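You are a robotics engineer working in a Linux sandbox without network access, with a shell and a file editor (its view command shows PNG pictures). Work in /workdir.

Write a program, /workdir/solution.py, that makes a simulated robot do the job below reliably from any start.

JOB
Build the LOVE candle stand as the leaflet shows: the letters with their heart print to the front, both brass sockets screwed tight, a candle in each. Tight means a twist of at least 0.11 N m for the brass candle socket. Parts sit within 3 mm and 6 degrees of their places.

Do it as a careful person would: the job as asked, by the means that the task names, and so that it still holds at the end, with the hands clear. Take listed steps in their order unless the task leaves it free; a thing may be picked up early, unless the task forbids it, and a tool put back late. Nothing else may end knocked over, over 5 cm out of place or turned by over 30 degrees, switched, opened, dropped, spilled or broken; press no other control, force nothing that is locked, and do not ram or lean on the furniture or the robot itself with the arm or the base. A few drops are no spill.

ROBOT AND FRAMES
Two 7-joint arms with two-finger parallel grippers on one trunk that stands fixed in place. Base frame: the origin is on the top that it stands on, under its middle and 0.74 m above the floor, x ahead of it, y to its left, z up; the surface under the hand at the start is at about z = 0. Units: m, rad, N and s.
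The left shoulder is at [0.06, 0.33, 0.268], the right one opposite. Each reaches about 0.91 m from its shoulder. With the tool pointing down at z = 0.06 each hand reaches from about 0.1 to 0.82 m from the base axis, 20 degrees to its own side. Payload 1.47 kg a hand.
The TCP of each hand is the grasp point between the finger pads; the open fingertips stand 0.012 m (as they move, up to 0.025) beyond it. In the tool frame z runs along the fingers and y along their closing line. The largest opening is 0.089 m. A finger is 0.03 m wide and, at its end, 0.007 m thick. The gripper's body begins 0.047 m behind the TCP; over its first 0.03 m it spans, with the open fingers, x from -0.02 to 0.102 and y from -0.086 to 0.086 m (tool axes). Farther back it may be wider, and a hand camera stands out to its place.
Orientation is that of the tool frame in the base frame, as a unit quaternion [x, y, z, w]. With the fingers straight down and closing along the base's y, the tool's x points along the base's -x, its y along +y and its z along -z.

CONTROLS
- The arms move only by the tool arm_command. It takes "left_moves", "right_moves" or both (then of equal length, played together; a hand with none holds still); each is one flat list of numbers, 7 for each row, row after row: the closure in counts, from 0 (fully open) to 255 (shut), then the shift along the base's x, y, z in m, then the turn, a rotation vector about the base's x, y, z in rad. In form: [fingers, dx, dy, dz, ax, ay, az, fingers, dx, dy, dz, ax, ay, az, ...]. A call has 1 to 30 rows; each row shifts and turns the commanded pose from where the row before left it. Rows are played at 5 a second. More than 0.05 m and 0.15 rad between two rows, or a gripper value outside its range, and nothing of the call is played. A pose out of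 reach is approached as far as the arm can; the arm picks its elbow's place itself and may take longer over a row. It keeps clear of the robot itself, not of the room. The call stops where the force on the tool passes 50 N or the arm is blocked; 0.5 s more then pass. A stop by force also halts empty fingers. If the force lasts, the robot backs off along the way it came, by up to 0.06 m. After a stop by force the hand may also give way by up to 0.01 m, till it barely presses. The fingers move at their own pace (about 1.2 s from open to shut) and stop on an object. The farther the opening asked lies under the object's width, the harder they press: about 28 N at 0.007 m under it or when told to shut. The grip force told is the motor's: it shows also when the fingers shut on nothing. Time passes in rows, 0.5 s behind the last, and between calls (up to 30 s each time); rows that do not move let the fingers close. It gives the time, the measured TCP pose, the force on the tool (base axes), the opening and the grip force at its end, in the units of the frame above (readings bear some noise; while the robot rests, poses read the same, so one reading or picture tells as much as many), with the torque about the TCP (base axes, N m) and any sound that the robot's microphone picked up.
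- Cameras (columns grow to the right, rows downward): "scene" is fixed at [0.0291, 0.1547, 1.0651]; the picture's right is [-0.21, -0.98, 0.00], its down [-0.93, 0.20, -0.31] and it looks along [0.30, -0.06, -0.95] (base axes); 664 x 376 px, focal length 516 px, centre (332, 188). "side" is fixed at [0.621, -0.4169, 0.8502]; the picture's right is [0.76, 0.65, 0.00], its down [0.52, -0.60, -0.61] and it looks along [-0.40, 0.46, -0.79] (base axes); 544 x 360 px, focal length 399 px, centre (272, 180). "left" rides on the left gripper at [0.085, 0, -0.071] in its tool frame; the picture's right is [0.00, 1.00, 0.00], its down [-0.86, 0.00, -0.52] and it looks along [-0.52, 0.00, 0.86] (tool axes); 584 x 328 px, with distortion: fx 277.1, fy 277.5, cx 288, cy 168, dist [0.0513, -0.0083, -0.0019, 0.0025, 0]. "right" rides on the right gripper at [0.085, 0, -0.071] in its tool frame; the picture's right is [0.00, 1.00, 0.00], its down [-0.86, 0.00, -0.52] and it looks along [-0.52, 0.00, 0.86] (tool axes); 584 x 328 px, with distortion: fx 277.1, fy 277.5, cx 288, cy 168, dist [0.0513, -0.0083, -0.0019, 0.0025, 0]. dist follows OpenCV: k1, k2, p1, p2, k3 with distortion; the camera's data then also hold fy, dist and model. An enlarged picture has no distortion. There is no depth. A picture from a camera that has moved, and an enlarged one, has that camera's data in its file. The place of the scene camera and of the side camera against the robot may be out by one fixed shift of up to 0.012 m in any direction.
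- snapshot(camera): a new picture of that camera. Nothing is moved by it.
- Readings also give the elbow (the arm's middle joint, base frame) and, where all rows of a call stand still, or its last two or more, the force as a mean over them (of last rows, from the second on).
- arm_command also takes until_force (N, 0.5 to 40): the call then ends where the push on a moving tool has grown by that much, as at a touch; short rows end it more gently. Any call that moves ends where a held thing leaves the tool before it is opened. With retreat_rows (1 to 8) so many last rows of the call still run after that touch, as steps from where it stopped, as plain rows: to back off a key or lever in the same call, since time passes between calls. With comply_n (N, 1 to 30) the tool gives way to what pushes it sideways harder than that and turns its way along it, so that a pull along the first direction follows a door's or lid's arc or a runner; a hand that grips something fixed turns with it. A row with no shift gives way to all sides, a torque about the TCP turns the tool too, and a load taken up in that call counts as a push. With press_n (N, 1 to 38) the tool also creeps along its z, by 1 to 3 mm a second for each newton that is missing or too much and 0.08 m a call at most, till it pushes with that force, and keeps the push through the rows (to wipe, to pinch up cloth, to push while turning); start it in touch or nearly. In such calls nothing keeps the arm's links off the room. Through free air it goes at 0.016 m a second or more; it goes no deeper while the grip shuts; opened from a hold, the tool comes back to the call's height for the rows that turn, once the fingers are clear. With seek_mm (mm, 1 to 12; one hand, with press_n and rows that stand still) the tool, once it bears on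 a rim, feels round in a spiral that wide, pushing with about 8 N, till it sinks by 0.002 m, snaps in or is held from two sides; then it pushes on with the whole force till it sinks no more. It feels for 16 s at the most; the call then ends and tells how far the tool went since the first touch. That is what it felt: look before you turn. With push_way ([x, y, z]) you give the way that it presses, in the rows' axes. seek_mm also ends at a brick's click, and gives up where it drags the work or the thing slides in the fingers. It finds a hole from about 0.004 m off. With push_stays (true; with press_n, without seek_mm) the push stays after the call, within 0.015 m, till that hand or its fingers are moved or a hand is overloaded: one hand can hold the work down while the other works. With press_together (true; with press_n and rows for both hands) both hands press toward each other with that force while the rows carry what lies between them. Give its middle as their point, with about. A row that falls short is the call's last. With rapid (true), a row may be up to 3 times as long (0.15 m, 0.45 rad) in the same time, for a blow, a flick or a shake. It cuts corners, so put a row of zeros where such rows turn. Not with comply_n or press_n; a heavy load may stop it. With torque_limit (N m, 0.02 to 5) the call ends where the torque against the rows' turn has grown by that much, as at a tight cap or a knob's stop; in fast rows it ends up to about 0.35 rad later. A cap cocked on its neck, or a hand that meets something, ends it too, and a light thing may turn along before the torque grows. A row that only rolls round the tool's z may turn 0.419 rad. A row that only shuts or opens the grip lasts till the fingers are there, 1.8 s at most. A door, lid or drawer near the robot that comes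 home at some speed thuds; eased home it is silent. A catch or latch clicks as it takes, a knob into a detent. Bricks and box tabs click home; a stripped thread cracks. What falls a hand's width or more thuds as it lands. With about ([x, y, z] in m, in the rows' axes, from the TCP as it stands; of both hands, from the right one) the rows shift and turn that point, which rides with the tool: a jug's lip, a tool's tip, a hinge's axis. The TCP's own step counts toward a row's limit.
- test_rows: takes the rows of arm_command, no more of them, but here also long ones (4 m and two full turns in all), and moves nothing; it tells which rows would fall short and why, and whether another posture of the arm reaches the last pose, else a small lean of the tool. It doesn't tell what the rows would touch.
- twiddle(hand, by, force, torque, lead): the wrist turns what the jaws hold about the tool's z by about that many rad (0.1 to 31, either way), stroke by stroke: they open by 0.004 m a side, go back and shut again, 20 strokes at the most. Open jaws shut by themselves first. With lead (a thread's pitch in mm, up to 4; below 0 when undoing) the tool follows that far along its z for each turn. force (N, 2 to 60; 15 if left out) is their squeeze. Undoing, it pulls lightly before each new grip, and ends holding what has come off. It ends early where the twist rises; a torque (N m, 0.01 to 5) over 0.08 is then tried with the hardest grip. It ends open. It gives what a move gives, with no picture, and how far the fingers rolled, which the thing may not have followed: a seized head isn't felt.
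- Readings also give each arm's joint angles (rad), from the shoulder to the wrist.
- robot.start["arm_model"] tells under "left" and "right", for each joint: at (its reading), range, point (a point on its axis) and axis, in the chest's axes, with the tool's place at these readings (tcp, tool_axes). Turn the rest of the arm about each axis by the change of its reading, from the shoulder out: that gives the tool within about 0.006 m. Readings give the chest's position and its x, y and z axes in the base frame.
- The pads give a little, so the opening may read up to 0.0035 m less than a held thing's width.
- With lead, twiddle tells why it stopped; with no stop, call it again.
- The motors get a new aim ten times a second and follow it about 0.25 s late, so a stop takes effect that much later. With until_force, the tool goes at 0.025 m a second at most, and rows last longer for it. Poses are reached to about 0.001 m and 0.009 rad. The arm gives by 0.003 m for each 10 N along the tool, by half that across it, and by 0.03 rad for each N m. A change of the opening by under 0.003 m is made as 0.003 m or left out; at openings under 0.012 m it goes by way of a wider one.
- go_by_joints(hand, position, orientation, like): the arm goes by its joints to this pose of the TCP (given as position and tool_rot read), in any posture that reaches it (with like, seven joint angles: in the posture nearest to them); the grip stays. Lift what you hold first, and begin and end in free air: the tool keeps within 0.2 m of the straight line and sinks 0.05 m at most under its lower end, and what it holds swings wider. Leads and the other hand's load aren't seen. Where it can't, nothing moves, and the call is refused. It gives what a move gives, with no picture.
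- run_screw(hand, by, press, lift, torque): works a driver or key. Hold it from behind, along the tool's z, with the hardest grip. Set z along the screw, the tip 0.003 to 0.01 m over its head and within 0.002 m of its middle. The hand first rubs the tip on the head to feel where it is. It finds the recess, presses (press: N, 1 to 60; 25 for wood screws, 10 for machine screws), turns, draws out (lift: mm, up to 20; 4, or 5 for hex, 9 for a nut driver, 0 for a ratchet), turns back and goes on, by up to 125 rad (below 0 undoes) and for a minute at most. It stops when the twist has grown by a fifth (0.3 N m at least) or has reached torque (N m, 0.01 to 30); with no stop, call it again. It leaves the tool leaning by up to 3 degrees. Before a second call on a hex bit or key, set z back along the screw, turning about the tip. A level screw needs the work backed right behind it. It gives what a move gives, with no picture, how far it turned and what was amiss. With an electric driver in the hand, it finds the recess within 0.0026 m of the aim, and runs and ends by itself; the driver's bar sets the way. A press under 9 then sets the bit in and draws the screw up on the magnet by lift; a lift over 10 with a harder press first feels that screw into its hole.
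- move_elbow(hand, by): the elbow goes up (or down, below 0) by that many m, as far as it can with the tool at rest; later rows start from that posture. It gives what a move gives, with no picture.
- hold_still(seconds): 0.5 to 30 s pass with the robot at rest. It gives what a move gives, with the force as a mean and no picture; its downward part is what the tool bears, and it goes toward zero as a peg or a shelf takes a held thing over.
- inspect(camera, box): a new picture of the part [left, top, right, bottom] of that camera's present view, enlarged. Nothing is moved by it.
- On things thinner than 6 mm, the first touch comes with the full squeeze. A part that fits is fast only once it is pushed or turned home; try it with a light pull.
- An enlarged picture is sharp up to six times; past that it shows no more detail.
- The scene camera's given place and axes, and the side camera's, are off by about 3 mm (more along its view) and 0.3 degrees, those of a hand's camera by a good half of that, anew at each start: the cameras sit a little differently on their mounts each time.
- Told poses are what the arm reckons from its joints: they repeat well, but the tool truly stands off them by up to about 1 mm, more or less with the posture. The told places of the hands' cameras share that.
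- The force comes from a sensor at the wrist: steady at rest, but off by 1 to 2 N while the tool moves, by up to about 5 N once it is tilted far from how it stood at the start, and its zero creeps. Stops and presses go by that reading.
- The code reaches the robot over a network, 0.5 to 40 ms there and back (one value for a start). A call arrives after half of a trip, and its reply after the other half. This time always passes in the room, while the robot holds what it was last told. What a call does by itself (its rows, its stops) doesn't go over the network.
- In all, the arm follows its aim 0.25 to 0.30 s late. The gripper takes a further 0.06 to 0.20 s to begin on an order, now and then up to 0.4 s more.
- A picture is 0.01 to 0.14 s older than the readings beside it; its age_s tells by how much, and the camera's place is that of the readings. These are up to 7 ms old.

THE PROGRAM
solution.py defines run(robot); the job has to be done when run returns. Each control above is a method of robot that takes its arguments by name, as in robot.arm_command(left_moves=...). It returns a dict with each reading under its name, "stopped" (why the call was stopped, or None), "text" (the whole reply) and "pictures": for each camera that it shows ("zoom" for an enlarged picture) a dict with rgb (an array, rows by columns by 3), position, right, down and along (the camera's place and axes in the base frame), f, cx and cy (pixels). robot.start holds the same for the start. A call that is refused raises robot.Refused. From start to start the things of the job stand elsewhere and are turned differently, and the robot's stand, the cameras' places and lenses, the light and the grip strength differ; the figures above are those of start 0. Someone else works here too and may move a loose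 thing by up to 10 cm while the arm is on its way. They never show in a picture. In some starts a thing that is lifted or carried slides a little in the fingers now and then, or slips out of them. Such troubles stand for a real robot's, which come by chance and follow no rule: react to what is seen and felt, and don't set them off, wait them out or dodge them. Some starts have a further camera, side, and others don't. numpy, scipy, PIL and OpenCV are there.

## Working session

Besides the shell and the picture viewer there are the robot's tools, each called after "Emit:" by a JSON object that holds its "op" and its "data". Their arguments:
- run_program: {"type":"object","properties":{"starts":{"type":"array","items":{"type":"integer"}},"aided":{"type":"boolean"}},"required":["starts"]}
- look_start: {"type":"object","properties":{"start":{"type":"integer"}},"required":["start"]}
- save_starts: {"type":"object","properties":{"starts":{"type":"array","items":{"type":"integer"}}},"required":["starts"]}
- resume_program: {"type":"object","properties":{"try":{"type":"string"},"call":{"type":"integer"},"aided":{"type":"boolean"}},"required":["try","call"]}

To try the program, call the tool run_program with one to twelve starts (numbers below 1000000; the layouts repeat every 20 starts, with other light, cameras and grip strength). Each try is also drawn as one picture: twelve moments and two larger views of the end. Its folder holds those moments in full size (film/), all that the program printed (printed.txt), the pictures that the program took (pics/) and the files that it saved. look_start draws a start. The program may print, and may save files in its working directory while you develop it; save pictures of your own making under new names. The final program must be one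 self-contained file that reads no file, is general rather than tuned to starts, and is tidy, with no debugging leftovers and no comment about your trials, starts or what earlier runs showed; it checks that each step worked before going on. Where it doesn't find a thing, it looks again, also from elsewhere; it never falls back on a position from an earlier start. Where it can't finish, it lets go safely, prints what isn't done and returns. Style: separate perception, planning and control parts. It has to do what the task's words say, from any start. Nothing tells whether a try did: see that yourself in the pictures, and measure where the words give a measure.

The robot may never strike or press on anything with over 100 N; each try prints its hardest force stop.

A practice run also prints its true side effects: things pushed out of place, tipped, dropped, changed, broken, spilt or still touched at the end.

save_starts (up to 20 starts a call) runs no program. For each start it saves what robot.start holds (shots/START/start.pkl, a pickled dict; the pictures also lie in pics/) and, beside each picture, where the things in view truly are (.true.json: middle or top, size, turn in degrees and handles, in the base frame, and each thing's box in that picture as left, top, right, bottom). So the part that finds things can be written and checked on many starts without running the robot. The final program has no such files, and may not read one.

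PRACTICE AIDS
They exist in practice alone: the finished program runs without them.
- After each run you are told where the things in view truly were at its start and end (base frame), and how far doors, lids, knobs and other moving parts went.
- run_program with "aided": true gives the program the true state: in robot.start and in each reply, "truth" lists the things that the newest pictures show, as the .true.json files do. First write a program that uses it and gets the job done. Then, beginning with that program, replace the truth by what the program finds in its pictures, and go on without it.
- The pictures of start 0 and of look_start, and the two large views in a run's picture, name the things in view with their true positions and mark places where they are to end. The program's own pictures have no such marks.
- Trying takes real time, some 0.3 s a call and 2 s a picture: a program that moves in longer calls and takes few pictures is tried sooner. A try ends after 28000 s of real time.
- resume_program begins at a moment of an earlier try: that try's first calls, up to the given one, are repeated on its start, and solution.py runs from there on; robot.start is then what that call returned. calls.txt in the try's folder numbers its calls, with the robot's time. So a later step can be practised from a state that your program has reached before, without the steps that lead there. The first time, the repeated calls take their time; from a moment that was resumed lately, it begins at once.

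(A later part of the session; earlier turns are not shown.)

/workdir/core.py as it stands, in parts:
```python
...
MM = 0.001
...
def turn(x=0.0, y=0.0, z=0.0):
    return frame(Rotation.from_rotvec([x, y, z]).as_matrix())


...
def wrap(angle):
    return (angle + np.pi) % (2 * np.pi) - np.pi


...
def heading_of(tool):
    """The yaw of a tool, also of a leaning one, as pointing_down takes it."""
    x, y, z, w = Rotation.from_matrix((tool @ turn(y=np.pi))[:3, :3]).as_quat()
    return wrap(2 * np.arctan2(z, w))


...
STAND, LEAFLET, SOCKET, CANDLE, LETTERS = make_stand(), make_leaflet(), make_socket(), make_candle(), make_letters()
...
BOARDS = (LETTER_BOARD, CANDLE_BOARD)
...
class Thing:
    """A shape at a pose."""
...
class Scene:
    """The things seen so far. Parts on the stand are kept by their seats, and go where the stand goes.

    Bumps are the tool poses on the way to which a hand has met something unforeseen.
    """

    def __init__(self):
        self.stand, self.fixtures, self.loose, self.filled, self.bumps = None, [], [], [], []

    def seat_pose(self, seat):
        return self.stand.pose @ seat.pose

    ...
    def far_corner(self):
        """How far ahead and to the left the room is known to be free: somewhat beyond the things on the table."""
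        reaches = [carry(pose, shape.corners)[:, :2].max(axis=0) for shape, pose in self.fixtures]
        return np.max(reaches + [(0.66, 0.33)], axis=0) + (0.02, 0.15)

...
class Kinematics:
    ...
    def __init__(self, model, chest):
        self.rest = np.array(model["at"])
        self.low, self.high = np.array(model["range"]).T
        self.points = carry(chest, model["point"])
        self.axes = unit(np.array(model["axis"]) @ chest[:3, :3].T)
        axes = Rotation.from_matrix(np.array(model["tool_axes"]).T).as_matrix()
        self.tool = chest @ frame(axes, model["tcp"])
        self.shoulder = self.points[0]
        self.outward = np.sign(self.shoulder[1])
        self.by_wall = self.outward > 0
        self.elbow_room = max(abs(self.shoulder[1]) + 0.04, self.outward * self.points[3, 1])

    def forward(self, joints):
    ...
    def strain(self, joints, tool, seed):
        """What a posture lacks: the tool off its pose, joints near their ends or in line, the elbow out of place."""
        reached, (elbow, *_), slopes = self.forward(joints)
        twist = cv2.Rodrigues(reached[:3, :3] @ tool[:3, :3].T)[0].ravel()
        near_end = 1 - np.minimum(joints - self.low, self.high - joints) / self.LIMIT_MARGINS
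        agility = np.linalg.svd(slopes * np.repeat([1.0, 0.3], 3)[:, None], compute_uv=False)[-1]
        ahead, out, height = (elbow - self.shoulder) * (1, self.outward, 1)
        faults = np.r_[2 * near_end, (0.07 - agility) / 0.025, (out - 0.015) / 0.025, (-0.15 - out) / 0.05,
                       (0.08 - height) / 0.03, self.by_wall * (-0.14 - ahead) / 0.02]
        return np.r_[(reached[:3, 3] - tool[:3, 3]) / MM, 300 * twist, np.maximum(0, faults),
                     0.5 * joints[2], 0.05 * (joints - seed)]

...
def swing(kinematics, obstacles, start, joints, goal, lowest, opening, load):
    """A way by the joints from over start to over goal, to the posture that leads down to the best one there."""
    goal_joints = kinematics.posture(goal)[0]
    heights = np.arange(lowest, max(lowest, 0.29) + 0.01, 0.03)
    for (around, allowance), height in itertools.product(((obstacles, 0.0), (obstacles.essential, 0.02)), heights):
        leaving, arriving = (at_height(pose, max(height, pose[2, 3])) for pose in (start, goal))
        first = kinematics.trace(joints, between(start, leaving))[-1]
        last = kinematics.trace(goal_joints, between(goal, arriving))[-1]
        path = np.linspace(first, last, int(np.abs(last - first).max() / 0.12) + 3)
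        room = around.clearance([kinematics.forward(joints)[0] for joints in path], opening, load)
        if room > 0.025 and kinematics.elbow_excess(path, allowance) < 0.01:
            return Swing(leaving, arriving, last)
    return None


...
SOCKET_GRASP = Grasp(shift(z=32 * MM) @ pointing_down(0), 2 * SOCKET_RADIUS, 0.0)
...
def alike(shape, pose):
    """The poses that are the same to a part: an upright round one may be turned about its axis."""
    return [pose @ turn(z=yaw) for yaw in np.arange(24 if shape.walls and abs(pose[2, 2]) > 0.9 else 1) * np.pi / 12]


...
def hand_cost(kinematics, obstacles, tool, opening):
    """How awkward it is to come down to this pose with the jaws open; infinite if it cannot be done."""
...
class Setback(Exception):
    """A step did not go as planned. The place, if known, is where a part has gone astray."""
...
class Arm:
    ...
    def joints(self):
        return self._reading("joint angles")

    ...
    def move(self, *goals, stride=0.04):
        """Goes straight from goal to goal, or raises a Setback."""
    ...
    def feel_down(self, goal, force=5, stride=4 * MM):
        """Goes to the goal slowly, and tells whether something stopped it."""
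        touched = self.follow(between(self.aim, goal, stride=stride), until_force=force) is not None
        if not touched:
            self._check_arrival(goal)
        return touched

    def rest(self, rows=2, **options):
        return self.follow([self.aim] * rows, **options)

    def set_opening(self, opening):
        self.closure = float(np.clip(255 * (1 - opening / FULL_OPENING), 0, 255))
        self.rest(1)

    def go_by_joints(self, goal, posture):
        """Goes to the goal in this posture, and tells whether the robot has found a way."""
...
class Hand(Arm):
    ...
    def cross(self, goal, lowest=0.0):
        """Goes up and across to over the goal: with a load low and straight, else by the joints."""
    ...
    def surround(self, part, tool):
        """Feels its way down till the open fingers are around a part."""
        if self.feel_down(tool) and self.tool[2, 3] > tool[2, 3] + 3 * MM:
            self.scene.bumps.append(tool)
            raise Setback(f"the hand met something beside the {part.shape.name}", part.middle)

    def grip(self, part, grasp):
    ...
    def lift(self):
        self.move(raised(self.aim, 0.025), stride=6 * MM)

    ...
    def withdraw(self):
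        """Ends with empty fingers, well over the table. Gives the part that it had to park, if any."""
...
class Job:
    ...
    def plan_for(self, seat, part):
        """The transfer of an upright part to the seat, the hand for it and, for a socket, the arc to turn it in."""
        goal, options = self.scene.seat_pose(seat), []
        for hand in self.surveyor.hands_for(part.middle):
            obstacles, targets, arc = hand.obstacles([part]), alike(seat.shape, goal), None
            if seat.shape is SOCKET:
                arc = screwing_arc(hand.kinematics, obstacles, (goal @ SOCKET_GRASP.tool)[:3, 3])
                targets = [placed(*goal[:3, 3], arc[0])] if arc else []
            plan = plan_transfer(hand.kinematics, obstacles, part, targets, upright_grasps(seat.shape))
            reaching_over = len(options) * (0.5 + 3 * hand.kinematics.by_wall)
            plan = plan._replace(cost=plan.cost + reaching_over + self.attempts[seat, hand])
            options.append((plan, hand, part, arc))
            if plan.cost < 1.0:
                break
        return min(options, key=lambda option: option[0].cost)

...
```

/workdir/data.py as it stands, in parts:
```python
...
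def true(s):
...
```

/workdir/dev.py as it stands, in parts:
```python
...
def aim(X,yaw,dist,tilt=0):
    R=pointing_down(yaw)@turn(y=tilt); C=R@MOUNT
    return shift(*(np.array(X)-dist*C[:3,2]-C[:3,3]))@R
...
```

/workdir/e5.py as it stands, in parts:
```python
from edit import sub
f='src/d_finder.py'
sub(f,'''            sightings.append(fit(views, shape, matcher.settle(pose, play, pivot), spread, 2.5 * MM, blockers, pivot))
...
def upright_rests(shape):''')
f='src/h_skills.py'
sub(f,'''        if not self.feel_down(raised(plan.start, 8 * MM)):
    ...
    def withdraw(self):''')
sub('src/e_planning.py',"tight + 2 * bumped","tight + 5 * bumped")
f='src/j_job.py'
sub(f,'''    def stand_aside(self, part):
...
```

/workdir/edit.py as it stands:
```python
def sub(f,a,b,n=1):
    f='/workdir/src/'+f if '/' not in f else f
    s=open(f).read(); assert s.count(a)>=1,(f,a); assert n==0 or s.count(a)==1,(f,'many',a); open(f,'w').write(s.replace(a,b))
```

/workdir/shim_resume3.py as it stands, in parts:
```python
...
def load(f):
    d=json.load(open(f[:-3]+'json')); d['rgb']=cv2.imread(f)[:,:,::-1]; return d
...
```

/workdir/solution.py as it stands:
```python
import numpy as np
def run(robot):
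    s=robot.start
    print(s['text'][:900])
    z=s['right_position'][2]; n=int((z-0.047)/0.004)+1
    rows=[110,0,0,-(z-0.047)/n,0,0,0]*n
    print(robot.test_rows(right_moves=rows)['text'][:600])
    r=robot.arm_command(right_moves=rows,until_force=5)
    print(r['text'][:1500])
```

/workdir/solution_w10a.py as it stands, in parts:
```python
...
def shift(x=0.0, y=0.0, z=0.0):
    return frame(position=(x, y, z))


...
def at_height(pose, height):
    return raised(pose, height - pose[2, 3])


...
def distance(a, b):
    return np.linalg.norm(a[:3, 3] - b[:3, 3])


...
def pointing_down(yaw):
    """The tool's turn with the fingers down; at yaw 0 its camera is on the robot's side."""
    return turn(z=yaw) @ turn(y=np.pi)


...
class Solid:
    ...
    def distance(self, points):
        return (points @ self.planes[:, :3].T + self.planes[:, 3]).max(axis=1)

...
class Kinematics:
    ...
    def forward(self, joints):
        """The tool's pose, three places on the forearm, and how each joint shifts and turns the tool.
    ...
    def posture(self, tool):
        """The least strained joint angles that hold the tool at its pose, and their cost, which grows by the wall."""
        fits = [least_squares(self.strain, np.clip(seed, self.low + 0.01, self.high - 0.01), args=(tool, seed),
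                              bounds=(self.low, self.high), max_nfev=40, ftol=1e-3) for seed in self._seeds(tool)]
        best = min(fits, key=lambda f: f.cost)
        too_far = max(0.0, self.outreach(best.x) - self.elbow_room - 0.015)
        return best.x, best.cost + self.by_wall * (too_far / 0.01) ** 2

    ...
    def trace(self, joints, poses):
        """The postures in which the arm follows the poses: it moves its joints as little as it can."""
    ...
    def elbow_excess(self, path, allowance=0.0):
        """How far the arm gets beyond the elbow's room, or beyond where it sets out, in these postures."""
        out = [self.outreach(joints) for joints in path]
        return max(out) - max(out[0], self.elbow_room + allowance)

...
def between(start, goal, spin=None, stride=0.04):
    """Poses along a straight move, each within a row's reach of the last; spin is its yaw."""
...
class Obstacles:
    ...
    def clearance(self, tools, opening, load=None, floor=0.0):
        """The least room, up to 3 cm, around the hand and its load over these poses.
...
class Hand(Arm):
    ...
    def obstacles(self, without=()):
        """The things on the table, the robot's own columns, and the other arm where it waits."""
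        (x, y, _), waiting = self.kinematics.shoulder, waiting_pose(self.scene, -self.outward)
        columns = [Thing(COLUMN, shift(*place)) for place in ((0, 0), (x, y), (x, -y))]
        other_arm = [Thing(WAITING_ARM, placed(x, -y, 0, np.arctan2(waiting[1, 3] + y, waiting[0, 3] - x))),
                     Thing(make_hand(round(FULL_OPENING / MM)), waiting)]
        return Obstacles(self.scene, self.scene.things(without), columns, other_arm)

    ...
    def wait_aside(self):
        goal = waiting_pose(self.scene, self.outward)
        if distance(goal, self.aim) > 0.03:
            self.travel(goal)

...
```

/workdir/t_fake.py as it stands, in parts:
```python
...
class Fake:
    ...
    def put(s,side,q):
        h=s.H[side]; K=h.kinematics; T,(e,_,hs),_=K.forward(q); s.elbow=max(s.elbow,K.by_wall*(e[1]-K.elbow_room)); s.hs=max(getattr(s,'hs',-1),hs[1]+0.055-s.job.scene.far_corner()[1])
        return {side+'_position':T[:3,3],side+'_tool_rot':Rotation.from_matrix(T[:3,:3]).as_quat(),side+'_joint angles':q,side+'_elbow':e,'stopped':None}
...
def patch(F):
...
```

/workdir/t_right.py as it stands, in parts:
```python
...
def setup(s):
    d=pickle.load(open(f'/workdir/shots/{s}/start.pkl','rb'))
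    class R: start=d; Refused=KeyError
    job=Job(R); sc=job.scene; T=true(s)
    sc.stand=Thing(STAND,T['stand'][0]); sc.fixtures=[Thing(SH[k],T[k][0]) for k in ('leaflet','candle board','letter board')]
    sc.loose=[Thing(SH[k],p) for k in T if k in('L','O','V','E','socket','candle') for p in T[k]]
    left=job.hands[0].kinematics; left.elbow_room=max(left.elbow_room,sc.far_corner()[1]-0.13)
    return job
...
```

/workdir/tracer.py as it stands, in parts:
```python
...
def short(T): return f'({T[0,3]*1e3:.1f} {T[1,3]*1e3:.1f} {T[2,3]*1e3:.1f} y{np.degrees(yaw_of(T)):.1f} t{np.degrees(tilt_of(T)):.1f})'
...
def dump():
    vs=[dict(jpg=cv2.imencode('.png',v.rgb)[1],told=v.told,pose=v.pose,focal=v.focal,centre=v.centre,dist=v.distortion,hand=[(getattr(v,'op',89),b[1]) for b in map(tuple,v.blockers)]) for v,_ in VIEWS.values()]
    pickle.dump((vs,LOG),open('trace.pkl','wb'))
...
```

Emit:
{"op": "resume_program", "data": {"try": "059_start1081", "call": 54, "aided": true}}

```text
start 1081: the program ran to its end; ended at 106 s after 2 calls; force stops 0; side effects: none; picture: runs/060_start1081/film.png
truly, at the start (base frame, m): letter stand middle [0.327, -0.026, 0.017], turned -78.0 degrees; block letter l middle [0.339, 0.243, 0.045], turned -111.0 degrees; block letter o middle [0.237, 0.282, 0.045], turned -111.0 degrees; block letter v middle [0.376, 0.336, 0.045], turned -111.0 degrees; block letter e middle [0.273, 0.376, 0.045], turned -111.0 degrees; battery taper candle middle [0.345, -0.265, 0.063], turned -90.0 degrees; battery taper candle middle [0.345, -0.355, 0.063], turned -90.0 degrees; brass candle socket middle [0.25, -0.265, 0.032], turned -90.0 degrees; brass candle socket middle [0.25, -0.355, 0.032], turned -90.0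 degrees; leaflet middle [0.556, -0.032, 0.133], turned -92.0 degrees; letter board middle [0.306, 0.309, 0.008], turned -111.0 degrees; candle board middle [0.295, -0.31, 0.008], turned -90.0 degrees
truly, at the end (base frame, m): letter stand middle [0.327, -0.026, 0.017], turned -78.0 degrees; block letter l middle [0.339, 0.243, 0.045], turned -111.0 degrees; block letter o middle [0.237, 0.282, 0.045], turned -111.0 degrees; block letter v middle [0.376, 0.336, 0.045], turned -111.0 degrees; block letter e middle [0.273, 0.376, 0.045], turned -111.0 degrees; battery taper candle middle [0.345, -0.265, 0.063], turned -90.0 degrees; battery taper candle middle [0.345, -0.355, 0.063], turned -90.0 degrees; brass candle socket middle [0.25, -0.265, 0.032], turned -90.0 degrees; brass candle socket middle [0.25, -0.355, 0.032], turned -90.0 degrees; candle board middle [0.295, -0.31, 0.008], turned -90.0 degrees; letter board middle [0.306, 0.309, 0.008], turned -111.0 degrees; leaflet middle [0.556, -0.032, 0.133], turned -92.0 degrees
time_s: 103.1
left_position: [0.4198, 0.3748, 0.3001]
left_tool_rot: [1.0, 0.001, 0.0, 0.0]
left_ft_force: [0.1, 0.0, -0.1]
left_torque: [-0.02, 0.02, 0.01]
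left_width: 0.0888
left_gripper_force: 0.2
left_joint angles: [-0.01, -0.398, -0.094, 2.222, -0.037, 1.316, -0.086]
left_elbow: [-0.005, 0.3339, 0.5579]
right_position: [0.2501, -0.2652, 0.0888]
right_tool_rot: [-0.219, 0.976, 0.0, -0.001]
right_ft_force: [0.0, 0.1, -0.1]
right_torque: [-0.01, -0.01, 0.02]
right_width: 0.0501
right_gripper_force: 0.1
right_joint angles: [-0.051, -0.915, 0.539, 3.108, 0.527, 0.946, 2.67]
right_elbow: [-0.1428, -0.2929, 0.482]
right joints allow a turn about the tool's z of: [0.0, -6.283]
chest position: [-0.0001, 0.0001, 0.2682]
chest axes: [[1.0, 0.0, 0.0], [0.0, 1.0, 0.0], [0.0, 0.0, 1.0]]
head pan, tilt: [-0.051, 1.077]
right hand would fall short: row 11 (row 11: the arm would meet the robot's body; short by 0.004 m and 0.0 rad; another posture of the arm reaches the last pose)
time_s: 105.9
left_position: [0.4198, 0.3748, 0.3001]
left_tool_rot: [1.0, 0.001, 0.0, 0.0]
left_ft_force: [-0.1, 0.0, -0.1]
left_torque: [-0.01, 0.0, 0.01]
left_width: 0.0888
left_gripper_force: 0.1
left_joint angles: [-0.01, -0.398, -0.094, 2.222, -0.037, 1.316, -0.086]
left_elbow: [-0.005, 0.3339, 0.5579]
right_position: [0.2504, -0.2654, 0.0531]
right_tool_rot: [-0.219, 0.976, 0.001, -0.001]
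right_ft_force: [0.6, 0.0, 0.1]
right_torque: [0.01, 0.09, 0.0]
right_width: 0.0501
right_gripper_force: 0.1
right_joint angles: [0.087, -0.684, 0.408, 3.161, 0.419, 0.668, 2.773]
right_elbow: [-0.089, -0.3219, 0.5261]
right hand out of reach, approached as far as the arm can: row 11 (row 11: the arm would meet the robot's body; short by 0.004 m and 0.0 rad)
right joints allow a turn about the tool's z of: [0.0, -5.934]
chest position: [-0.0001, 0.0001, 0.2682]
chest axes: [[1.0, 0.0, 0.0], [0.0, 1.0, 0.0], [0.0, 0.0, 1.0]]
head pan, tilt: [-0.051, 1.077]
```

```bash
cd /workdir && cp solution_w10a.py solution.py && cat > t_sw.py <<'EOF'
from t_fake import *
job=setup(1); sc=job.scene; F=Fake(job); patch(F)
for h in job.hands: h.robot=F; h.readings.update(F.put(h.side,h.joints)); h.aim=h.tool
for h in job.hands: h.wait_aside()
h=job.hands[1]; K=h.kinematics; ob=h.obstacles()
for xy in ((0.25,-0.265),(0.25,-0.355)):
  for hd in (-20,-5,10,19,25,40,60,90):
    goal=shift(*xy,0.047)@pointing_down(np.radians(hd)); gj,c=K.posture(goal); o=f'{xy} {hd} c{c:.1f} {gj}'
    for height in (0.22,0.28,0.31,0.34):
        leaving, arriving = (at_height(pose, max(height, pose[2, 3])) for pose in (h.aim, goal))
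        first = K.trace(h.joints, between(h.aim, leaving))[-1]; last = K.trace(gj, between(goal, arriving))[-1]
        path = np.linspace(first, last, int(np.abs(last - first).max() / 0.12) + 3)
        o+=f' | {height} room {ob.essential.clearance([K.forward(j)[0] for j in path],0.05)*1e3:.0f} ex {K.elbow_excess(path)*1e3:.0f} miss {distance(K.forward(last)[0],arriving)*1e3:.0f}'
    print(o)
EOF
python t_sw.py
```

```text
(0.25, -0.265) -20 c2.4 [ 0.01 -0.67  0.55  3.16  0.56  0.65 -2.8 ] | 0.22 room 30 ex -129 miss 0 | 0.28 room 30 ex -129 miss 0 | 0.31 room 30 ex -129 miss 0 | 0.34 room 30 ex -129 miss 0
(0.25, -0.265) -5 c1.7 [-0.52 -1.21  1.28  3.08  1.25  1.23  2.78] | 0.22 room 19 ex -129 miss 0 | 0.28 room 22 ex -129 miss 0 | 0.31 room 30 ex -129 miss 0 | 0.34 room 30 ex -129 miss 0
(0.25, -0.265) 10 c1.3 [-0.48 -1.1   1.22  3.08  1.19  1.12  2.55] | 0.22 room 18 ex -129 miss 0 | 0.28 room 22 ex -129 miss 0 | 0.31 room 30 ex -129 miss 0 | 0.34 room 30 ex -129 miss 0
(0.25, -0.265) 19 c1.3 [-0.48 -1.1   1.22  3.08  1.19  1.12  2.39] | 0.22 room 21 ex -129 miss 0 | 0.28 room 22 ex -129 miss 0 | 0.31 room 30 ex -129 miss 0 | 0.34 room 30 ex -129 miss 0
(0.25, -0.265) 25 c1.3 [-0.48 -1.1   1.22  3.08  1.19  1.12  2.29] | 0.22 room 20 ex -129 miss 0 | 0.28 room 22 ex -129 miss 0 | 0.31 room 30 ex -129 miss 0 | 0.34 room 30 ex -129 miss 0
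(0.25, -0.265) 40 c10.7 [ 0.6  -0.64 -0.45  3.16 -0.46  0.63  3.05] | 0.22 room 18 ex 74 miss 0 | 0.28 room 22 ex 73 miss 0 | 0.31 room 30 ex 70 miss 0 | 0.34 room 30 ex 66 miss 0
(0.25, -0.265) 60 c8.8 [ 0.61 -0.65 -0.47  3.16 -0.48  0.64  2.72] | 0.22 room 30 ex 78 miss 0 | 0.28 room 30 ex 77 miss 0 | 0.31 room 30 ex 74 miss 0 | 0.34 room 30 ex 70 miss 0
(0.25, -0.265) 90 c1.3 [-0.48 -1.1   1.22  3.08  1.19  1.12  1.15] | 0.22 room 30 ex -129 miss 0 | 0.28 room 30 ex -129 miss 0 | 0.31 room 30 ex -129 miss 0 | 0.34 room 30 ex -129 miss 0
(0.25, -0.355) -20 c2.3 [-0.75 -0.94  1.01  3.14  1.01  0.94  2.75] | 0.22 room 10 ex -129 miss 0 | 0.28 room 22 ex -129 miss 0 | 0.31 room 30 ex -129 miss 0 | 0.34 room 30 ex -129 miss 0
(0.25, -0.355) -5 c2.1 [-0.69 -0.88  0.94  3.15  0.95  0.88  2.53] | 0.22 room 12 ex -129 miss 0 | 0.28 room 22 ex -129 miss 0 | 0.31 room 30 ex -129 miss 0 | 0.34 room 30 ex -129 miss 0
(0.25, -0.355) 10 c9.8 [ 0.36 -0.82 -0.83  3.16 -0.84  0.81 -2.94] | 0.22 room 8 ex 55 miss 0 | 0.28 room 22 ex 57 miss 0 | 0.31 room 30 ex 56 miss 0 | 0.34 room 30 ex 53 miss 0
(0.25, -0.355) 19 c12.4 [ 0.4  -0.86 -0.9   3.16 -0.91  0.85 -3.05] | 0.22 room 13 ex 86 miss 0 | 0.28 room 22 ex 90 miss 0 | 0.31 room 30 ex 87 miss 0 | 0.34 room 30 ex 83 miss 0
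(0.25, -0.355) 25 c11.1 [ 0.33 -0.79 -0.79  3.16 -0.8   0.79  3.05] | 0.22 room 25 ex 48 miss 0 | 0.28 room 25 ex 50 miss 0 | 0.31 room 30 ex 49 miss 0 | 0.34 room 30 ex 47 miss 0
(0.25, -0.355) 40 c2.1 [-0.69 -0.88  0.94  3.15  0.95  0.88  1.74] | 0.22 room 30 ex -129 miss 0 | 0.28 room 30 ex -129 miss 0 | 0.31 room 30 ex -129 miss 0 | 0.34 room 30 ex -129 miss 0
(0.25, -0.355) 60 c2.1 [-0.69 -0.88  0.94  3.15  0.95  0.88  1.39] | 0.22 room 30 ex -129 miss 0 | 0.28 room 30 ex -129 miss 0 | 0.31 room 30 ex -129 miss 0 | 0.34 room 30 ex -129 miss 0
(0.25, -0.355) 90 c2.1 [-0.69 -0.88  0.94  3.15  0.95  0.88  0.87] | 0.22 room 30 ex -129 miss 0 | 0.28 room 30 ex -129 miss 0 | 0.31 room 30 ex -129 miss 0 | 0.34 room 30 ex -129 miss 0
```

```bash
cd /workdir && python - <<'EOF'
from edit import sub
sub('src/e_planning.py','heights = np.arange(lowest, max(lowest, 0.29) + 0.01, 0.03)','heights = np.arange(lowest, max(lowest, 0.31) + 0.01, 0.03)')
sub('src/h_skills.py','''        """Feels its way down till the open fingers are around a part."""
        if self.feel_down(tool) and self.tool[2, 3] > tool[2, 3] + 3 * MM:
            self.scene.bumps.append(tool)
            raise Setback(f"the hand met something beside the {part.shape.name}", part.middle)
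''','''        """Feels its way down till the open fingers are around a part. A way that fails is noted, to be avoided."""
        try:
            if self.feel_down(tool) and self.tool[2, 3] > tool[2, 3] + 3 * MM:
                raise Setback(f"the hand met something beside the {part.shape.name}", part.middle)
        except Setback:
            self.scene.bumps.append(tool)
            raise
''')
sub('src/d_finder.py','Bumps are the tool poses on the way to which a hand has met something unforeseen.','Bumps are the tool poses on the way to which a hand has met something unforeseen, or has fallen short.')
EOF
sh build.sh
cat > shim_near.py <<'EOF'
import sys; sys.path.insert(0,'/workdir')
import core, numpy as np, traceback, json
from core import *
from data import true
SH={s.name:s for s in [STAND,LEAFLET,SOCKET,CANDLE,*BOARDS,*LETTERS.values()]}
def run(robot):
    cfg=json.load(open('/workdir/near.json')); job=Job(robot); sc=job.scene; T=true(cfg['layout'])
    sc.stand=Thing(STAND,T['stand'][0]); sc.fixtures=[Thing(SH[k],T[k][0]) for k in ('leaflet','candle board','letter board')]
    sc.loose=[Thing(SH[k],p) for k in T if k in('L','O','V','E','socket','candle') for p in T[k]]
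    left=job.hands[0].kinematics; left.elbow_room=max(left.elbow_room,sc.far_corner()[1]-0.13)
    for h in job.hands: h.wait_aside()
    h=job.hands[1]; K=h.kinematics; sw=core.swing; used=[]
    def swing_(*a): r=sw(*a); used.append(r is not None); return r
    core.swing=swing_
    for r,b,z in cfg['cases']:
        part=Thing(SOCKET,shift(0.06+r*np.cos(b),-0.33+r*np.sin(b),z)@turn(z=np.random.rand())); ob=h.obstacles()
        costs=sorted(((hand_cost(K,ob,p@SOCKET_GRASP.tool,SOCKET_GRASP.opening),i,p) for i,p in enumerate(alike(*part))))
        toward=min(costs,key=lambda c:abs(wrap(heading_of(c[2]@SOCKET_GRASP.tool)-b-0.1))+10*np.isinf(c[0]))
        for c,_,p in (costs[0],toward):
            tool=p@SOCKET_GRASP.tool; o=f'r{r} b{b} z{z} h{np.degrees(heading_of(tool)):.0f} c{c:.1f}'
            if np.isinf(c): print(o); break
            try:
                h.set_opening(SOCKET_GRASP.opening); h.cross(tool,z+0.075); o+=f' sw{int(used[-1])} z{h.tool[2,3]:.2f}'
                h.move(at_height(tool,h.aim[2,3]),at_height(tool,z+0.074),stride=0.025); h.feel_down(tool); o+=' ok'
            except Setback as e: o+=f' FAIL {(h.tool[2,3]-tool[2,3])*1e3:.0f}mm {str(e)[-20:]}'
            print(o,'q3/4',h.joints[2:4].round(2),'plan',K.posture(tool)[0][2:4].round(2))
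            h.withdraw(); h.wait_aside()
EOF
python - <<'EOF'
import json
json.dump(dict(layout=7,cases=[(r,b,z) for r in (0.15,0.17,0.19,0.21) for b,z in ((-0.5,0.0),(-0.1,0.015),(-0.3,0.015))]),open('/workdir/near.json','w'))
EOF
cp shim_near.py solution.py
```

```text
(no output)
```

Emit:
{"op": "run_program", "data": {"starts": [7], "aided": true}}

```text
start 7: the program ran to its end; ended at 214 s after 92 calls; force stops 0; side effects: none; picture: runs/061_start7/film.png
truly, at the start (base frame, m): letter stand middle [0.309, 0.068, 0.017], turned -51.0 degrees; block letter l middle [0.425, 0.388, 0.045], turned -68.0 degrees; block letter o middle [0.323, 0.347, 0.045], turned -68.0 degrees; block letter v middle [0.388, 0.481, 0.045], turned -68.0 degrees; block letter e middle [0.286, 0.44, 0.045], turned -68.0 degrees; battery taper candle middle [0.439, -0.17, 0.063], turned -98.0 degrees; battery taper candle middle [0.426, -0.259, 0.063], turned -98.0 degrees; brass candle socket middle [0.345, -0.156, 0.032], turned -98.0 degrees; brass candle socket middle [0.332, -0.245, 0.032], turned -98.0 degrees; candle board middle [0.383, -0.207, 0.008], turned -98.0 degrees; leaflet middle [0.605, 0.097, 0.133], turned -88.0 degrees; letter board middle [0.355, 0.414, 0.008], turned -68.0 degrees
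truly, at the end (base frame, m): letter stand middle [0.309, 0.068, 0.017], turned -51.0 degrees; block letter l middle [0.425, 0.388, 0.045], turned -68.0 degrees; block letter o middle [0.323, 0.347, 0.045], turned -68.0 degrees; block letter v middle [0.388, 0.481, 0.045], turned -68.0 degrees; block letter e middle [0.286, 0.44, 0.045], turned -68.0 degrees; battery taper candle middle [0.439, -0.17, 0.063], turned -98.0 degrees; battery taper candle middle [0.426, -0.259, 0.063], turned -98.0 degrees; brass candle socket middle [0.345, -0.156, 0.032], turned -98.0 degrees; brass candle socket middle [0.332, -0.245, 0.032], turned -98.0 degrees; letter board middle [0.355, 0.414, 0.008], turned -68.0 degrees; candle board middle [0.383, -0.207, 0.008], turned -98.0 degrees
r0.15 b-0.5 z0.0 h51 cinf
r0.15 b-0.1 z0.015 h47 cinf
r0.15 b-0.3 z0.015 h14 cinf
r0.17 b-0.5 z0.0 h52 cinf
r0.17 b-0.1 z0.015 h20 cinf
r0.17 b-0.3 z0.015 h22 cinf
r0.19 b-0.5 z0.0 h123 c3.3 sw1 z0.22 ok q3/4 [-1.29  3.12] plan [0.98 3.16]
r0.19 b-0.5 z0.0 h-27 c3.9 sw1 z0.31 FAIL 54mm  there: out of reach q3/4 [0.44 3.16] plan [0.98 3.16]
r0.19 b-0.1 z0.015 h139 c3.0 sw1 z0.22 FAIL 38mm  there: out of reach q3/4 [0.43 3.15] plan [0.96 3.15]
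r0.19 b-0.1 z0.015 h-11 c3.7 sw1 z0.31 FAIL 37mm  there: out of reach q3/4 [0.44 3.15] plan [0.97 3.15]
r0.19 b-0.3 z0.015 h135 c3.2 sw1 z0.22 ok q3/4 [-0.9   3.16] plan [0.91 3.16]
r0.19 b-0.3 z0.015 h-15 c3.8 sw1 z0.31 FAIL 34mm  there: out of reach q3/4 [0.41 3.16] plan [0.91 3.16]
r0.21 b-0.5 z0.0 h128 c1.7 sw1 z0.22 ok q3/4 [0.44 3.14] plan [1.02 3.09]
r0.21 b-0.5 z0.0 h-22 c1.8 sw1 z0.22 ok q3/4 [0.48 3.14] plan [1.02 3.09]
r0.21 b-0.1 z0.015 h147 c1.6 sw1 z0.22 ok q3/4 [0.49 3.13] plan [0.99 3.09]
r0.21 b-0.1 z0.015 h-3 c1.7 sw1 z0.22 ok q3/4 [0.46 3.14] plan [0.99 3.09]
r0.21 b-0.3 z0.015 h138 c1.8 sw1 z0.22 ok q3/4 [0.46 3.14] plan [0.92 3.09]
r0.21 b-0.3 z0.015 h-12 c1.9 sw1 z0.22 ok q3/4 [0.47 3.13] plan [0.92 3.09]
```

```bash
cd /workdir && python - <<'EOF'
from data import true
import numpy as np
for l in range(20):
    T=true(l); print(l,[round(float(np.hypot(p[0,3]-0.06,p[1,3]+0.33)),3) for p in T['socket']],'letters',round(min(float(np.hypot(T[k][0][0,3]-0.06,T[k][0][1,3]-0.33)) for k in 'LOVE'),3),end=' | ')
EOF
cat > shim_near2.py <<'EOF'
import sys; sys.path.insert(0,'/workdir')
import core, numpy as np, traceback, json
from core import *
from data import true
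np.set_printoptions(precision=2,suppress=True,linewidth=200)
SH={s.name:s for s in [STAND,LEAFLET,SOCKET,CANDLE,*BOARDS,*LETTERS.values()]}
def run(robot):
    job=Job(robot); sc=job.scene; T=true(7)
    sc.stand=Thing(STAND,T['stand'][0]); sc.fixtures=[Thing(SH[k],T[k][0]) for k in ('leaflet','candle board','letter board')]
    sc.loose=[Thing(SH[k],p) for k in T if k in('L','O','V','E','socket','candle') for p in T[k]]
    left=job.hands[0].kinematics; left.elbow_room=max(left.elbow_room,sc.far_corner()[1]-0.13)
    for h in job.hands: h.wait_aside()
    h=job.hands[1]; K=h.kinematics
    def st(n):
        t=[l[:150] for l in h.readings['text'].split('\n') if 'reach' in l or 'elbow' in l and not l.startswith(('left_','right_'))]
        print(f'   {n} z{h.tool[2,3]*1e3:.0f} t{h.readings["time_s"]:.1f}',h.joints,t)
    for hd,mode in ((46,0),(139,0),(139,1),(46,1)):
        tool=shift(0.25,-0.35,0.047)@pointing_down(np.radians(hd)); print(hd,mode,K.posture(tool))
        try:
            h.set_opening(0.05); h.cross(tool,0.09); st('cross')
            if mode==0:
                for z in (0.19,0.16,0.13,0.089): h.move(at_height(tool,z),stride=0.025); st('move')
            else:
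                g=at_height(tool,0.089); h.go_by_joints(g,K.trace(K.posture(tool)[0],between(tool,g))[-1]); st('joints')
                h.rest(3); st('rest')
            h.feel_down(tool); st('down'); h.rest(3); st('rest'); h.move(shift(x=0.001)@tool); st('align'); h.lift(); st('lift')
        except Setback as e: st('FAIL')
        h.withdraw(); h.wait_aside()
EOF
cp shim_near2.py solution.py
```

```text
0 [0.332, 0.256] letters 0.242 | 1 [0.201, 0.192] letters 0.183 | 2 [0.225, 0.248] letters 0.173 | 3 [0.234, 0.202] letters 0.186 | 4 [0.24, 0.244] letters 0.185 | 5 [0.317, 0.274] letters 0.232 | 6 [0.264, 0.248] letters 0.231 | 7 [0.334, 0.285] letters 0.251 | 8 [0.244, 0.219] letters 0.181 | 9 [0.234, 0.213] letters 0.182 | 10 [0.232, 0.224] letters 0.181 | 11 [0.269, 0.308] letters 0.23 | 12 [0.286, 0.243] letters 0.24 | 13 [0.194, 0.252] letters 0.193 | 14 [0.242, 0.266] letters 0.196 | 15 [0.27, 0.252] letters 0.238 | 16 [0.258, 0.262] letters 0.231 | 17 [0.277, 0.29] letters 0.241 | 18 [0.235, 0.204] letters 0.182 | 19 [0.278, 0.284] letters 0.233 | 
```

Emit:
{"op": "run_program", "data": {"starts": [7], "aided": true}}

```text
start 7: the program ran to its end; ended at 100 s after 52 calls; force stops 0; side effects: none; picture: runs/062_start7/film.png
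truly, at the start (base frame, m): letter stand middle [0.309, 0.068, 0.017], turned -51.0 degrees; block letter l middle [0.425, 0.388, 0.045], turned -68.0 degrees; block letter o middle [0.323, 0.347, 0.045], turned -68.0 degrees; block letter v middle [0.388, 0.481, 0.045], turned -68.0 degrees; block letter e middle [0.286, 0.44, 0.045], turned -68.0 degrees; battery taper candle middle [0.439, -0.17, 0.063], turned -98.0 degrees; battery taper candle middle [0.426, -0.259, 0.063], turned -98.0 degrees; brass candle socket middle [0.345, -0.156, 0.032], turned -98.0 degrees; brass candle socket middle [0.332, -0.245, 0.032], turned -98.0 degrees; candle board middle [0.383, -0.207, 0.008], turned -98.0 degrees; leaflet middle [0.605, 0.097, 0.133], turned -88.0 degrees; letter board middle [0.355, 0.414, 0.008], turned -68.0 degrees
truly, at the end (base frame, m): letter stand middle [0.309, 0.068, 0.017], turned -51.0 degrees; block letter l middle [0.425, 0.388, 0.045], turned -68.0 degrees; block letter o middle [0.323, 0.347, 0.045], turned -68.0 degrees; block letter v middle [0.388, 0.481, 0.045], turned -68.0 degrees; block letter e middle [0.286, 0.44, 0.045], turned -68.0 degrees; battery taper candle middle [0.439, -0.17, 0.063], turned -98.0 degrees; battery taper candle middle [0.426, -0.259, 0.063], turned -98.0 degrees; brass candle socket middle [0.345, -0.156, 0.032], turned -98.0 degrees; brass candle socket middle [0.332, -0.245, 0.032], turned -98.0 degrees; letter board middle [0.355, 0.414, 0.008], turned -68.0 degrees; candle board middle [0.383, -0.207, 0.008], turned -98.0 degrees
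46 0 (array([-0.68, -0.89,  0.96,  3.15,  0.96,  0.89,  1.65]), np.float64(2.0753153385378753))
   cross z220 t10.9 [-0.8  -1.24  0.48  2.8   0.45  1.55  1.7 ] []
   move z190 t12.1 [-0.76 -1.26  0.53  2.89  0.5   1.47  1.7 ] []
   move z160 t13.2 [-0.73 -1.25  0.59  2.97  0.56  1.39  1.7 ] []
   move z130 t14.4 [-0.69 -1.21  0.66  3.04  0.64  1.29  1.72] []
   move z89 t16.0 [-0.41 -0.97  0.46  3.15  0.46  0.97  1.93] []
   down z47 t19.3 [ 0.4  -0.84 -0.87  3.16 -0.88  0.83  2.75] []
   rest z47 t20.5 [ 0.4  -0.84 -0.87  3.16 -0.88  0.83  2.75] []
   align z47 t21.4 [ 0.41 -0.84 -0.87  3.16 -0.88  0.82  2.76] []
   lift z72 t23.2 [ 0.39 -0.99 -0.78  3.14 -0.77  0.99  2.73] []
139 0 (array([-0.68, -0.89,  0.96,  3.15,  0.96,  0.89,  0.03]), np.float64(2.075240773003505))
   cross z220 t32.8 [-0.78 -1.24  0.47  2.81  0.44  1.54  0.09] []
   move z190 t33.9 [-0.74 -1.25  0.52  2.89  0.49  1.46  0.09] []
   move z160 t35.1 [-0.72 -1.24  0.58  2.97  0.55  1.38  0.09] []
   move z130 t36.2 [-0.68 -1.21  0.64  3.04  0.62  1.29  0.1 ] []
   move z90 t37.8 [-0.39 -0.97  0.43  3.15  0.43  0.97  0.33] []
   down z47 t41.3 [ 0.41 -0.85 -0.88  3.16 -0.89  0.84  1.15] []
   rest z47 t42.4 [ 0.41 -0.85 -0.88  3.16 -0.89  0.84  1.15] []
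   align z48 t43.4 [ 0.42 -0.84 -0.88  3.16 -0.89  0.84  1.15] []
   lift z72 t45.1 [ 0.41 -1.   -0.79  3.14 -0.79  1.    1.12] []
139 1 (array([-0.68, -0.89,  0.96,  3.15,  0.96,  0.89,  0.03]), np.float64(2.075240773003505))
   cross z220 t53.0 [-0.78 -1.24  0.47  2.81  0.44  1.54  0.09] []
   joints z220 t53.0 [-0.78 -1.24  0.47  2.81  0.44  1.54  0.09] []
   rest z220 t54.2 [-0.78 -1.24  0.46  2.81  0.44  1.54  0.09] []
   down z48 t65.1 [ 0.41 -0.85 -0.86  3.16 -0.88  0.85  1.14] []
   rest z48 t66.3 [ 0.4  -0.85 -0.86  3.16 -0.88  0.84  1.14] []
   align z47 t67.2 [ 0.41 -0.84 -0.87  3.16 -0.88  0.83  1.14] []
   lift z72 t69.0 [ 0.4  -0.99 -0.78  3.14 -0.78  0.99  1.11] []
46 1 (array([-0.68, -0.89,  0.96,  3.15,  0.96,  0.89,  1.65]), np.float64(2.0753153385378753))
   cross z220 t77.6 [-0.8  -1.24  0.48  2.81  0.45  1.54  1.7 ] []
   joints z220 t77.6 [-0.8  -1.24  0.48  2.81  0.45  1.54  1.7 ] []
   rest z220 t78.8 [-0.79 -1.24  0.48  2.81  0.45  1.54  1.7 ] []
   down z48 t89.7 [ 0.41 -0.85 -0.87  3.16 -0.88  0.84  2.75] []
   rest z48 t90.8 [ 0.4  -0.85 -0.87  3.16 -0.88  0.84  2.75] []
   align z48 t91.8 [ 0.41 -0.85 -0.87  3.16 -0.88  0.84  2.76] []
   lift z72 t93.5 [ 0.41 -0.99 -0.78  3.13 -0.78  0.99  2.73] []
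```

```bash
cd /workdir && cp solution_w10a.py solution.py && python - <<'EOF'
from t_fake import *
job=setup(7); K=job.hands[1].kinematics
def segd(p,a,b):
    t=np.clip((p-a)@(b-a)/((b-a)@(b-a)),0,1); return np.linalg.norm(p-a-t*(b-a)),t
for n,q in (('lim',[0.087,-0.684,0.408,3.161,0.419,0.668,2.773]),('lim?',[-0.051,-0.915,0.539,3.108,0.527,0.946,2.67]),('lim',[-0.41,-0.97,0.46,3.15,0.46,0.97,1.93]),('lim',[-0.39,-0.97,0.43,3.15,0.43,0.97,0.33]),
   ('ok',[-0.69,-1.21,0.66,3.04,0.64,1.29,1.72]),('ok',[-0.73,-1.25,0.59,2.97,0.56,1.39,1.7]),('ok',[0.4,-0.84,-0.87,3.16,-0.88,0.83,2.75]),('plan',[-0.68,-0.89,0.96,3.15,0.96,0.89,1.65]),('plan',[-0.48,-1.1,1.22,3.08,1.19,1.12,2.46]),('zero',[0,-0.7,0,3.16,0,0.7,0]),('rest',K.rest)):
    T,(e,w,hs),_=K.forward(np.array(q)); print(n,q,'sh',round(np.linalg.norm(hs-K.shoulder),4),'upper',np.round(segd(hs,K.shoulder,e),4).tolist(),'wrist-sh',round(np.linalg.norm(w-K.shoulder),4),'hs',hs,'e',e)
print(K.points,K.axes)
EOF
```

```text
lim [0.087, -0.684, 0.408, 3.161, 0.419, 0.668, 2.773] sh 0.1797 upper [0.1797, 0.0] wrist-sh 0.1334 hs [ 0.17 -0.19  0.3 ] e [-0.09 -0.32  0.53]
lim? [-0.051, -0.915, 0.539, 3.108, 0.527, 0.946, 2.67] sh 0.1996 upper [0.1996, 0.0] wrist-sh 0.1489 hs [ 0.18 -0.18  0.34] e [-0.14 -0.29  0.48]
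lim [-0.41, -0.97, 0.46, 3.15, 0.46, 0.97, 1.93] sh 0.1847 upper [0.1847, 0.0] wrist-sh 0.1366 hs [ 0.21 -0.25  0.33] e [-0.13 -0.22  0.47]
lim [-0.39, -0.97, 0.43, 3.15, 0.43, 0.97, 0.33] sh 0.1832 upper [0.1832, 0.0] wrist-sh 0.1366 hs [ 0.21 -0.25  0.33] e [-0.13 -0.23  0.47]
ok [-0.69, -1.21, 0.66, 3.04, 0.64, 1.29, 1.72] sh 0.2241 upper [0.2241, 0.0098] wrist-sh 0.1691 hs [ 0.24 -0.24  0.38] e [-0.12 -0.14  0.41]
ok [-0.73, -1.25, 0.59, 2.97, 0.56, 1.39, 1.7] sh 0.2402 upper [0.2396, 0.0566] wrist-sh 0.1899 hs [ 0.24 -0.24  0.41] e [-0.12 -0.13  0.4 ]
ok [0.4, -0.84, -0.87, 3.16, -0.88, 0.83, 2.75] sh 0.0944 upper [0.0944, 0.0] wrist-sh 0.1337 hs [ 0.15 -0.31  0.29] e [-0.1  -0.44  0.49]
plan [-0.68, -0.89, 0.96, 3.15, 0.96, 0.89, 1.65] sh 0.2044 upper [0.2044, 0.0] wrist-sh 0.1366 hs [ 0.24 -0.24  0.29] e [-0.08 -0.17  0.48]
plan [-0.48, -1.1, 1.22, 3.08, 1.19, 1.12, 2.46] sh 0.2304 upper [0.2304, 0.0029] wrist-sh 0.1572 hs [ 0.21 -0.16  0.29] e [-0.14 -0.17  0.42]
zero [0, -0.7, 0, 3.16, 0, 0.7, 0] sh 0.1558 upper [0.1558, 0.0] wrist-sh 0.1337 hs [ 0.19 -0.25  0.31] e [-0.09 -0.33  0.53]
rest [ 0.84 -0.31 -0.19  2.15 -0.06  1.29 -2.47] sh 0.4209 upper [0.3526, 0.7717] wrist-sh 0.4173 hs [ 0.27 -0.09  0.54] e [ 0.04 -0.37  0.56]
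[[ 0.06 -0.33  0.27]
 [ 0.06 -0.33  0.27]
 [ 0.   -0.4   0.55]
 [ 0.04 -0.37  0.56]
 [ 0.32 -0.15  0.54]
 [ 0.32 -0.15  0.54]
 [ 0.38 -0.1   0.45]] [[ 0.    0.    1.  ]
 [-0.74  0.67  0.  ]
 [-0.2  -0.23  0.95]
 [-0.61  0.79  0.06]
 [ 0.75  0.6  -0.27]
 [-0.62  0.78  0.  ]
 [-0.    0.   -1.  ]]
```

```bash
cd /workdir && python - <<'EOF'
from edit import sub
sub('src/e_planning.py','''        self.elbow_room = max(abs(self.shoulder[1]) + 0.04, self.outward * self.points[3, 1])
''','''        self.elbow_swing = 0.015 if self.by_wall else 0.14
        self.elbow_room = max(abs(self.shoulder[1]) + self.elbow_swing + 0.025, self.outward * self.points[3, 1])
''')
sub('src/e_planning.py','''        """What a posture lacks: the tool off its pose, joints near their ends or in line, the elbow out of place."""
''','''        """What a posture lacks: the tool off its pose, joints near their ends or in line, the elbow out of place.

        Also, an arm that is folded tight meets itself if its forearm is rolled far in the positive sense.
        """
''')
sub('src/e_planning.py','''        faults = np.r_[2 * near_end, (0.07 - agility) / 0.025, (out - 0.015) / 0.025, (-0.15 - out) / 0.05,
                       (0.08 - height) / 0.03, self.by_wall * (-0.14 - ahead) / 0.02]
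''','''        faults = np.r_[2 * near_end, (0.07 - agility) / 0.025, (out - self.elbow_swing) / 0.025, (-0.15 - out) / 0.05,
                       (0.08 - height) / 0.03, self.by_wall * (-0.14 - ahead) / 0.02,
                       (joints[4] - 2 * (self.high[3] - joints[3]) - 0.2) / 0.1]
''')
sub('src/j_job.py','reaching_over + self.attempts[seat, hand])','reaching_over + self.attempts[seat, hand] ** 2)')
EOF
sh build.sh; awk 'length>120' core.py; python t_sw.py | cut -c1-130
python - <<'EOF'
import json
json.dump(dict(layout=7,cases=[(r,b,z) for r in (0.15,0.17,0.18,0.19,0.2,0.21,0.23) for b,z in ((-0.5,0.0),(-0.1,0.015),(0.2,0.015))]),open('/workdir/near.json','w'))
EOF
cp shim_near.py solution.py
```

```text
(0.25, -0.265) -20 c7.0 [ 0.07 -0.64  0.44  3.16  0.45  0.63 -2.73] | 0.22 room 30 ex -185 miss 0 | 0.28 room 30 ex -189 miss 0 | 
(0.25, -0.265) -5 c8.3 [ 0.08 -0.64  0.43  3.16  0.43  0.63 -2.99] | 0.22 room 21 ex -182 miss 0 | 0.28 room 22 ex -186 miss 0 | 0
(0.25, -0.265) 10 c8.5 [ 0.06 -0.65  0.46  3.16  0.47  0.63  3.01] | 0.22 room 18 ex -190 miss 0 | 0.28 room 22 ex -194 miss 0 | 0
(0.25, -0.265) 19 c1.9 [ 0.8  -0.73 -0.77  3.14 -0.77  0.73 -2.67] | 0.22 room 21 ex 47 miss 0 | 0.28 room 22 ex 44 miss 0 | 0.31 
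(0.25, -0.265) 25 c2.1 [ 0.82 -0.74 -0.8   3.14 -0.79  0.74 -2.76] | 0.22 room 20 ex 50 miss 0 | 0.28 room 22 ex 47 miss 0 | 0.31 
(0.25, -0.265) 40 c3.6 [ 0.85 -0.76 -0.84  3.13 -0.84  0.77 -3.  ] | 0.22 room 18 ex 56 miss 0 | 0.28 room 22 ex 53 miss 0 | 0.31 
(0.25, -0.265) 60 c2.3 [ 0.65 -0.67 -0.55  3.16 -0.56  0.66  2.76] | 0.22 room 30 ex 13 miss 0 | 0.28 room 30 ex 12 miss 0 | 0.31 
(0.25, -0.265) 90 c1.9 [ 0.79 -0.73 -0.76  3.14 -0.76  0.73  2.36] | 0.22 room 30 ex 45 miss 0 | 0.28 room 30 ex 42 miss 0 | 0.31 
(0.25, -0.355) -20 c22.6 [-0.59 -0.78  0.77  3.16  0.78  0.77  2.89] | 0.22 room 10 ex -206 miss 0 | 0.28 room 22 ex -206 miss 0 |
(0.25, -0.355) -5 c1.9 [ 0.49 -0.94 -1.02  3.14 -1.02  0.94 -2.57] | 0.22 room 12 ex 11 miss 0 | 0.28 room 22 ex 11 miss 0 | 0.31 
(0.25, -0.355) 10 c2.4 [ 0.51 -0.97 -1.05  3.14 -1.05  0.97 -2.81] | 0.22 room 8 ex 15 miss 0 | 0.28 room 22 ex 15 miss 0 | 0.31 r
(0.25, -0.355) 19 c3.3 [ 0.52 -0.98 -1.07  3.14 -1.06  0.98 -2.96] | 0.22 room 13 ex 18 miss 0 | 0.28 room 22 ex 18 miss 0 | 0.31 
(0.25, -0.355) 25 c4.1 [ 0.53 -1.   -1.08  3.13 -1.08  1.   -3.05] | 0.22 room 13 ex 45 miss 0 | 0.28 room 25 ex 48 miss 0 | 0.31 
(0.25, -0.355) 40 c2.7 [ 0.38 -0.84 -0.86  3.16 -0.88  0.83  2.84] | 0.22 room 30 ex -16 miss 0 | 0.28 room 30 ex -15 miss 0 | 0.3
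(0.25, -0.355) 60 c1.9 [ 0.49 -0.94 -1.02  3.14 -1.02  0.94  2.58] | 0.22 room 30 ex 11 miss 0 | 0.28 room 30 ex 11 miss 0 | 0.31 
(0.25, -0.355) 90 c1.9 [ 0.49 -0.94 -1.02  3.14 -1.02  0.94  2.06] | 0.22 room 30 ex 11 miss 0 | 0.28 room 30 ex 11 miss 0 | 0.31 
```

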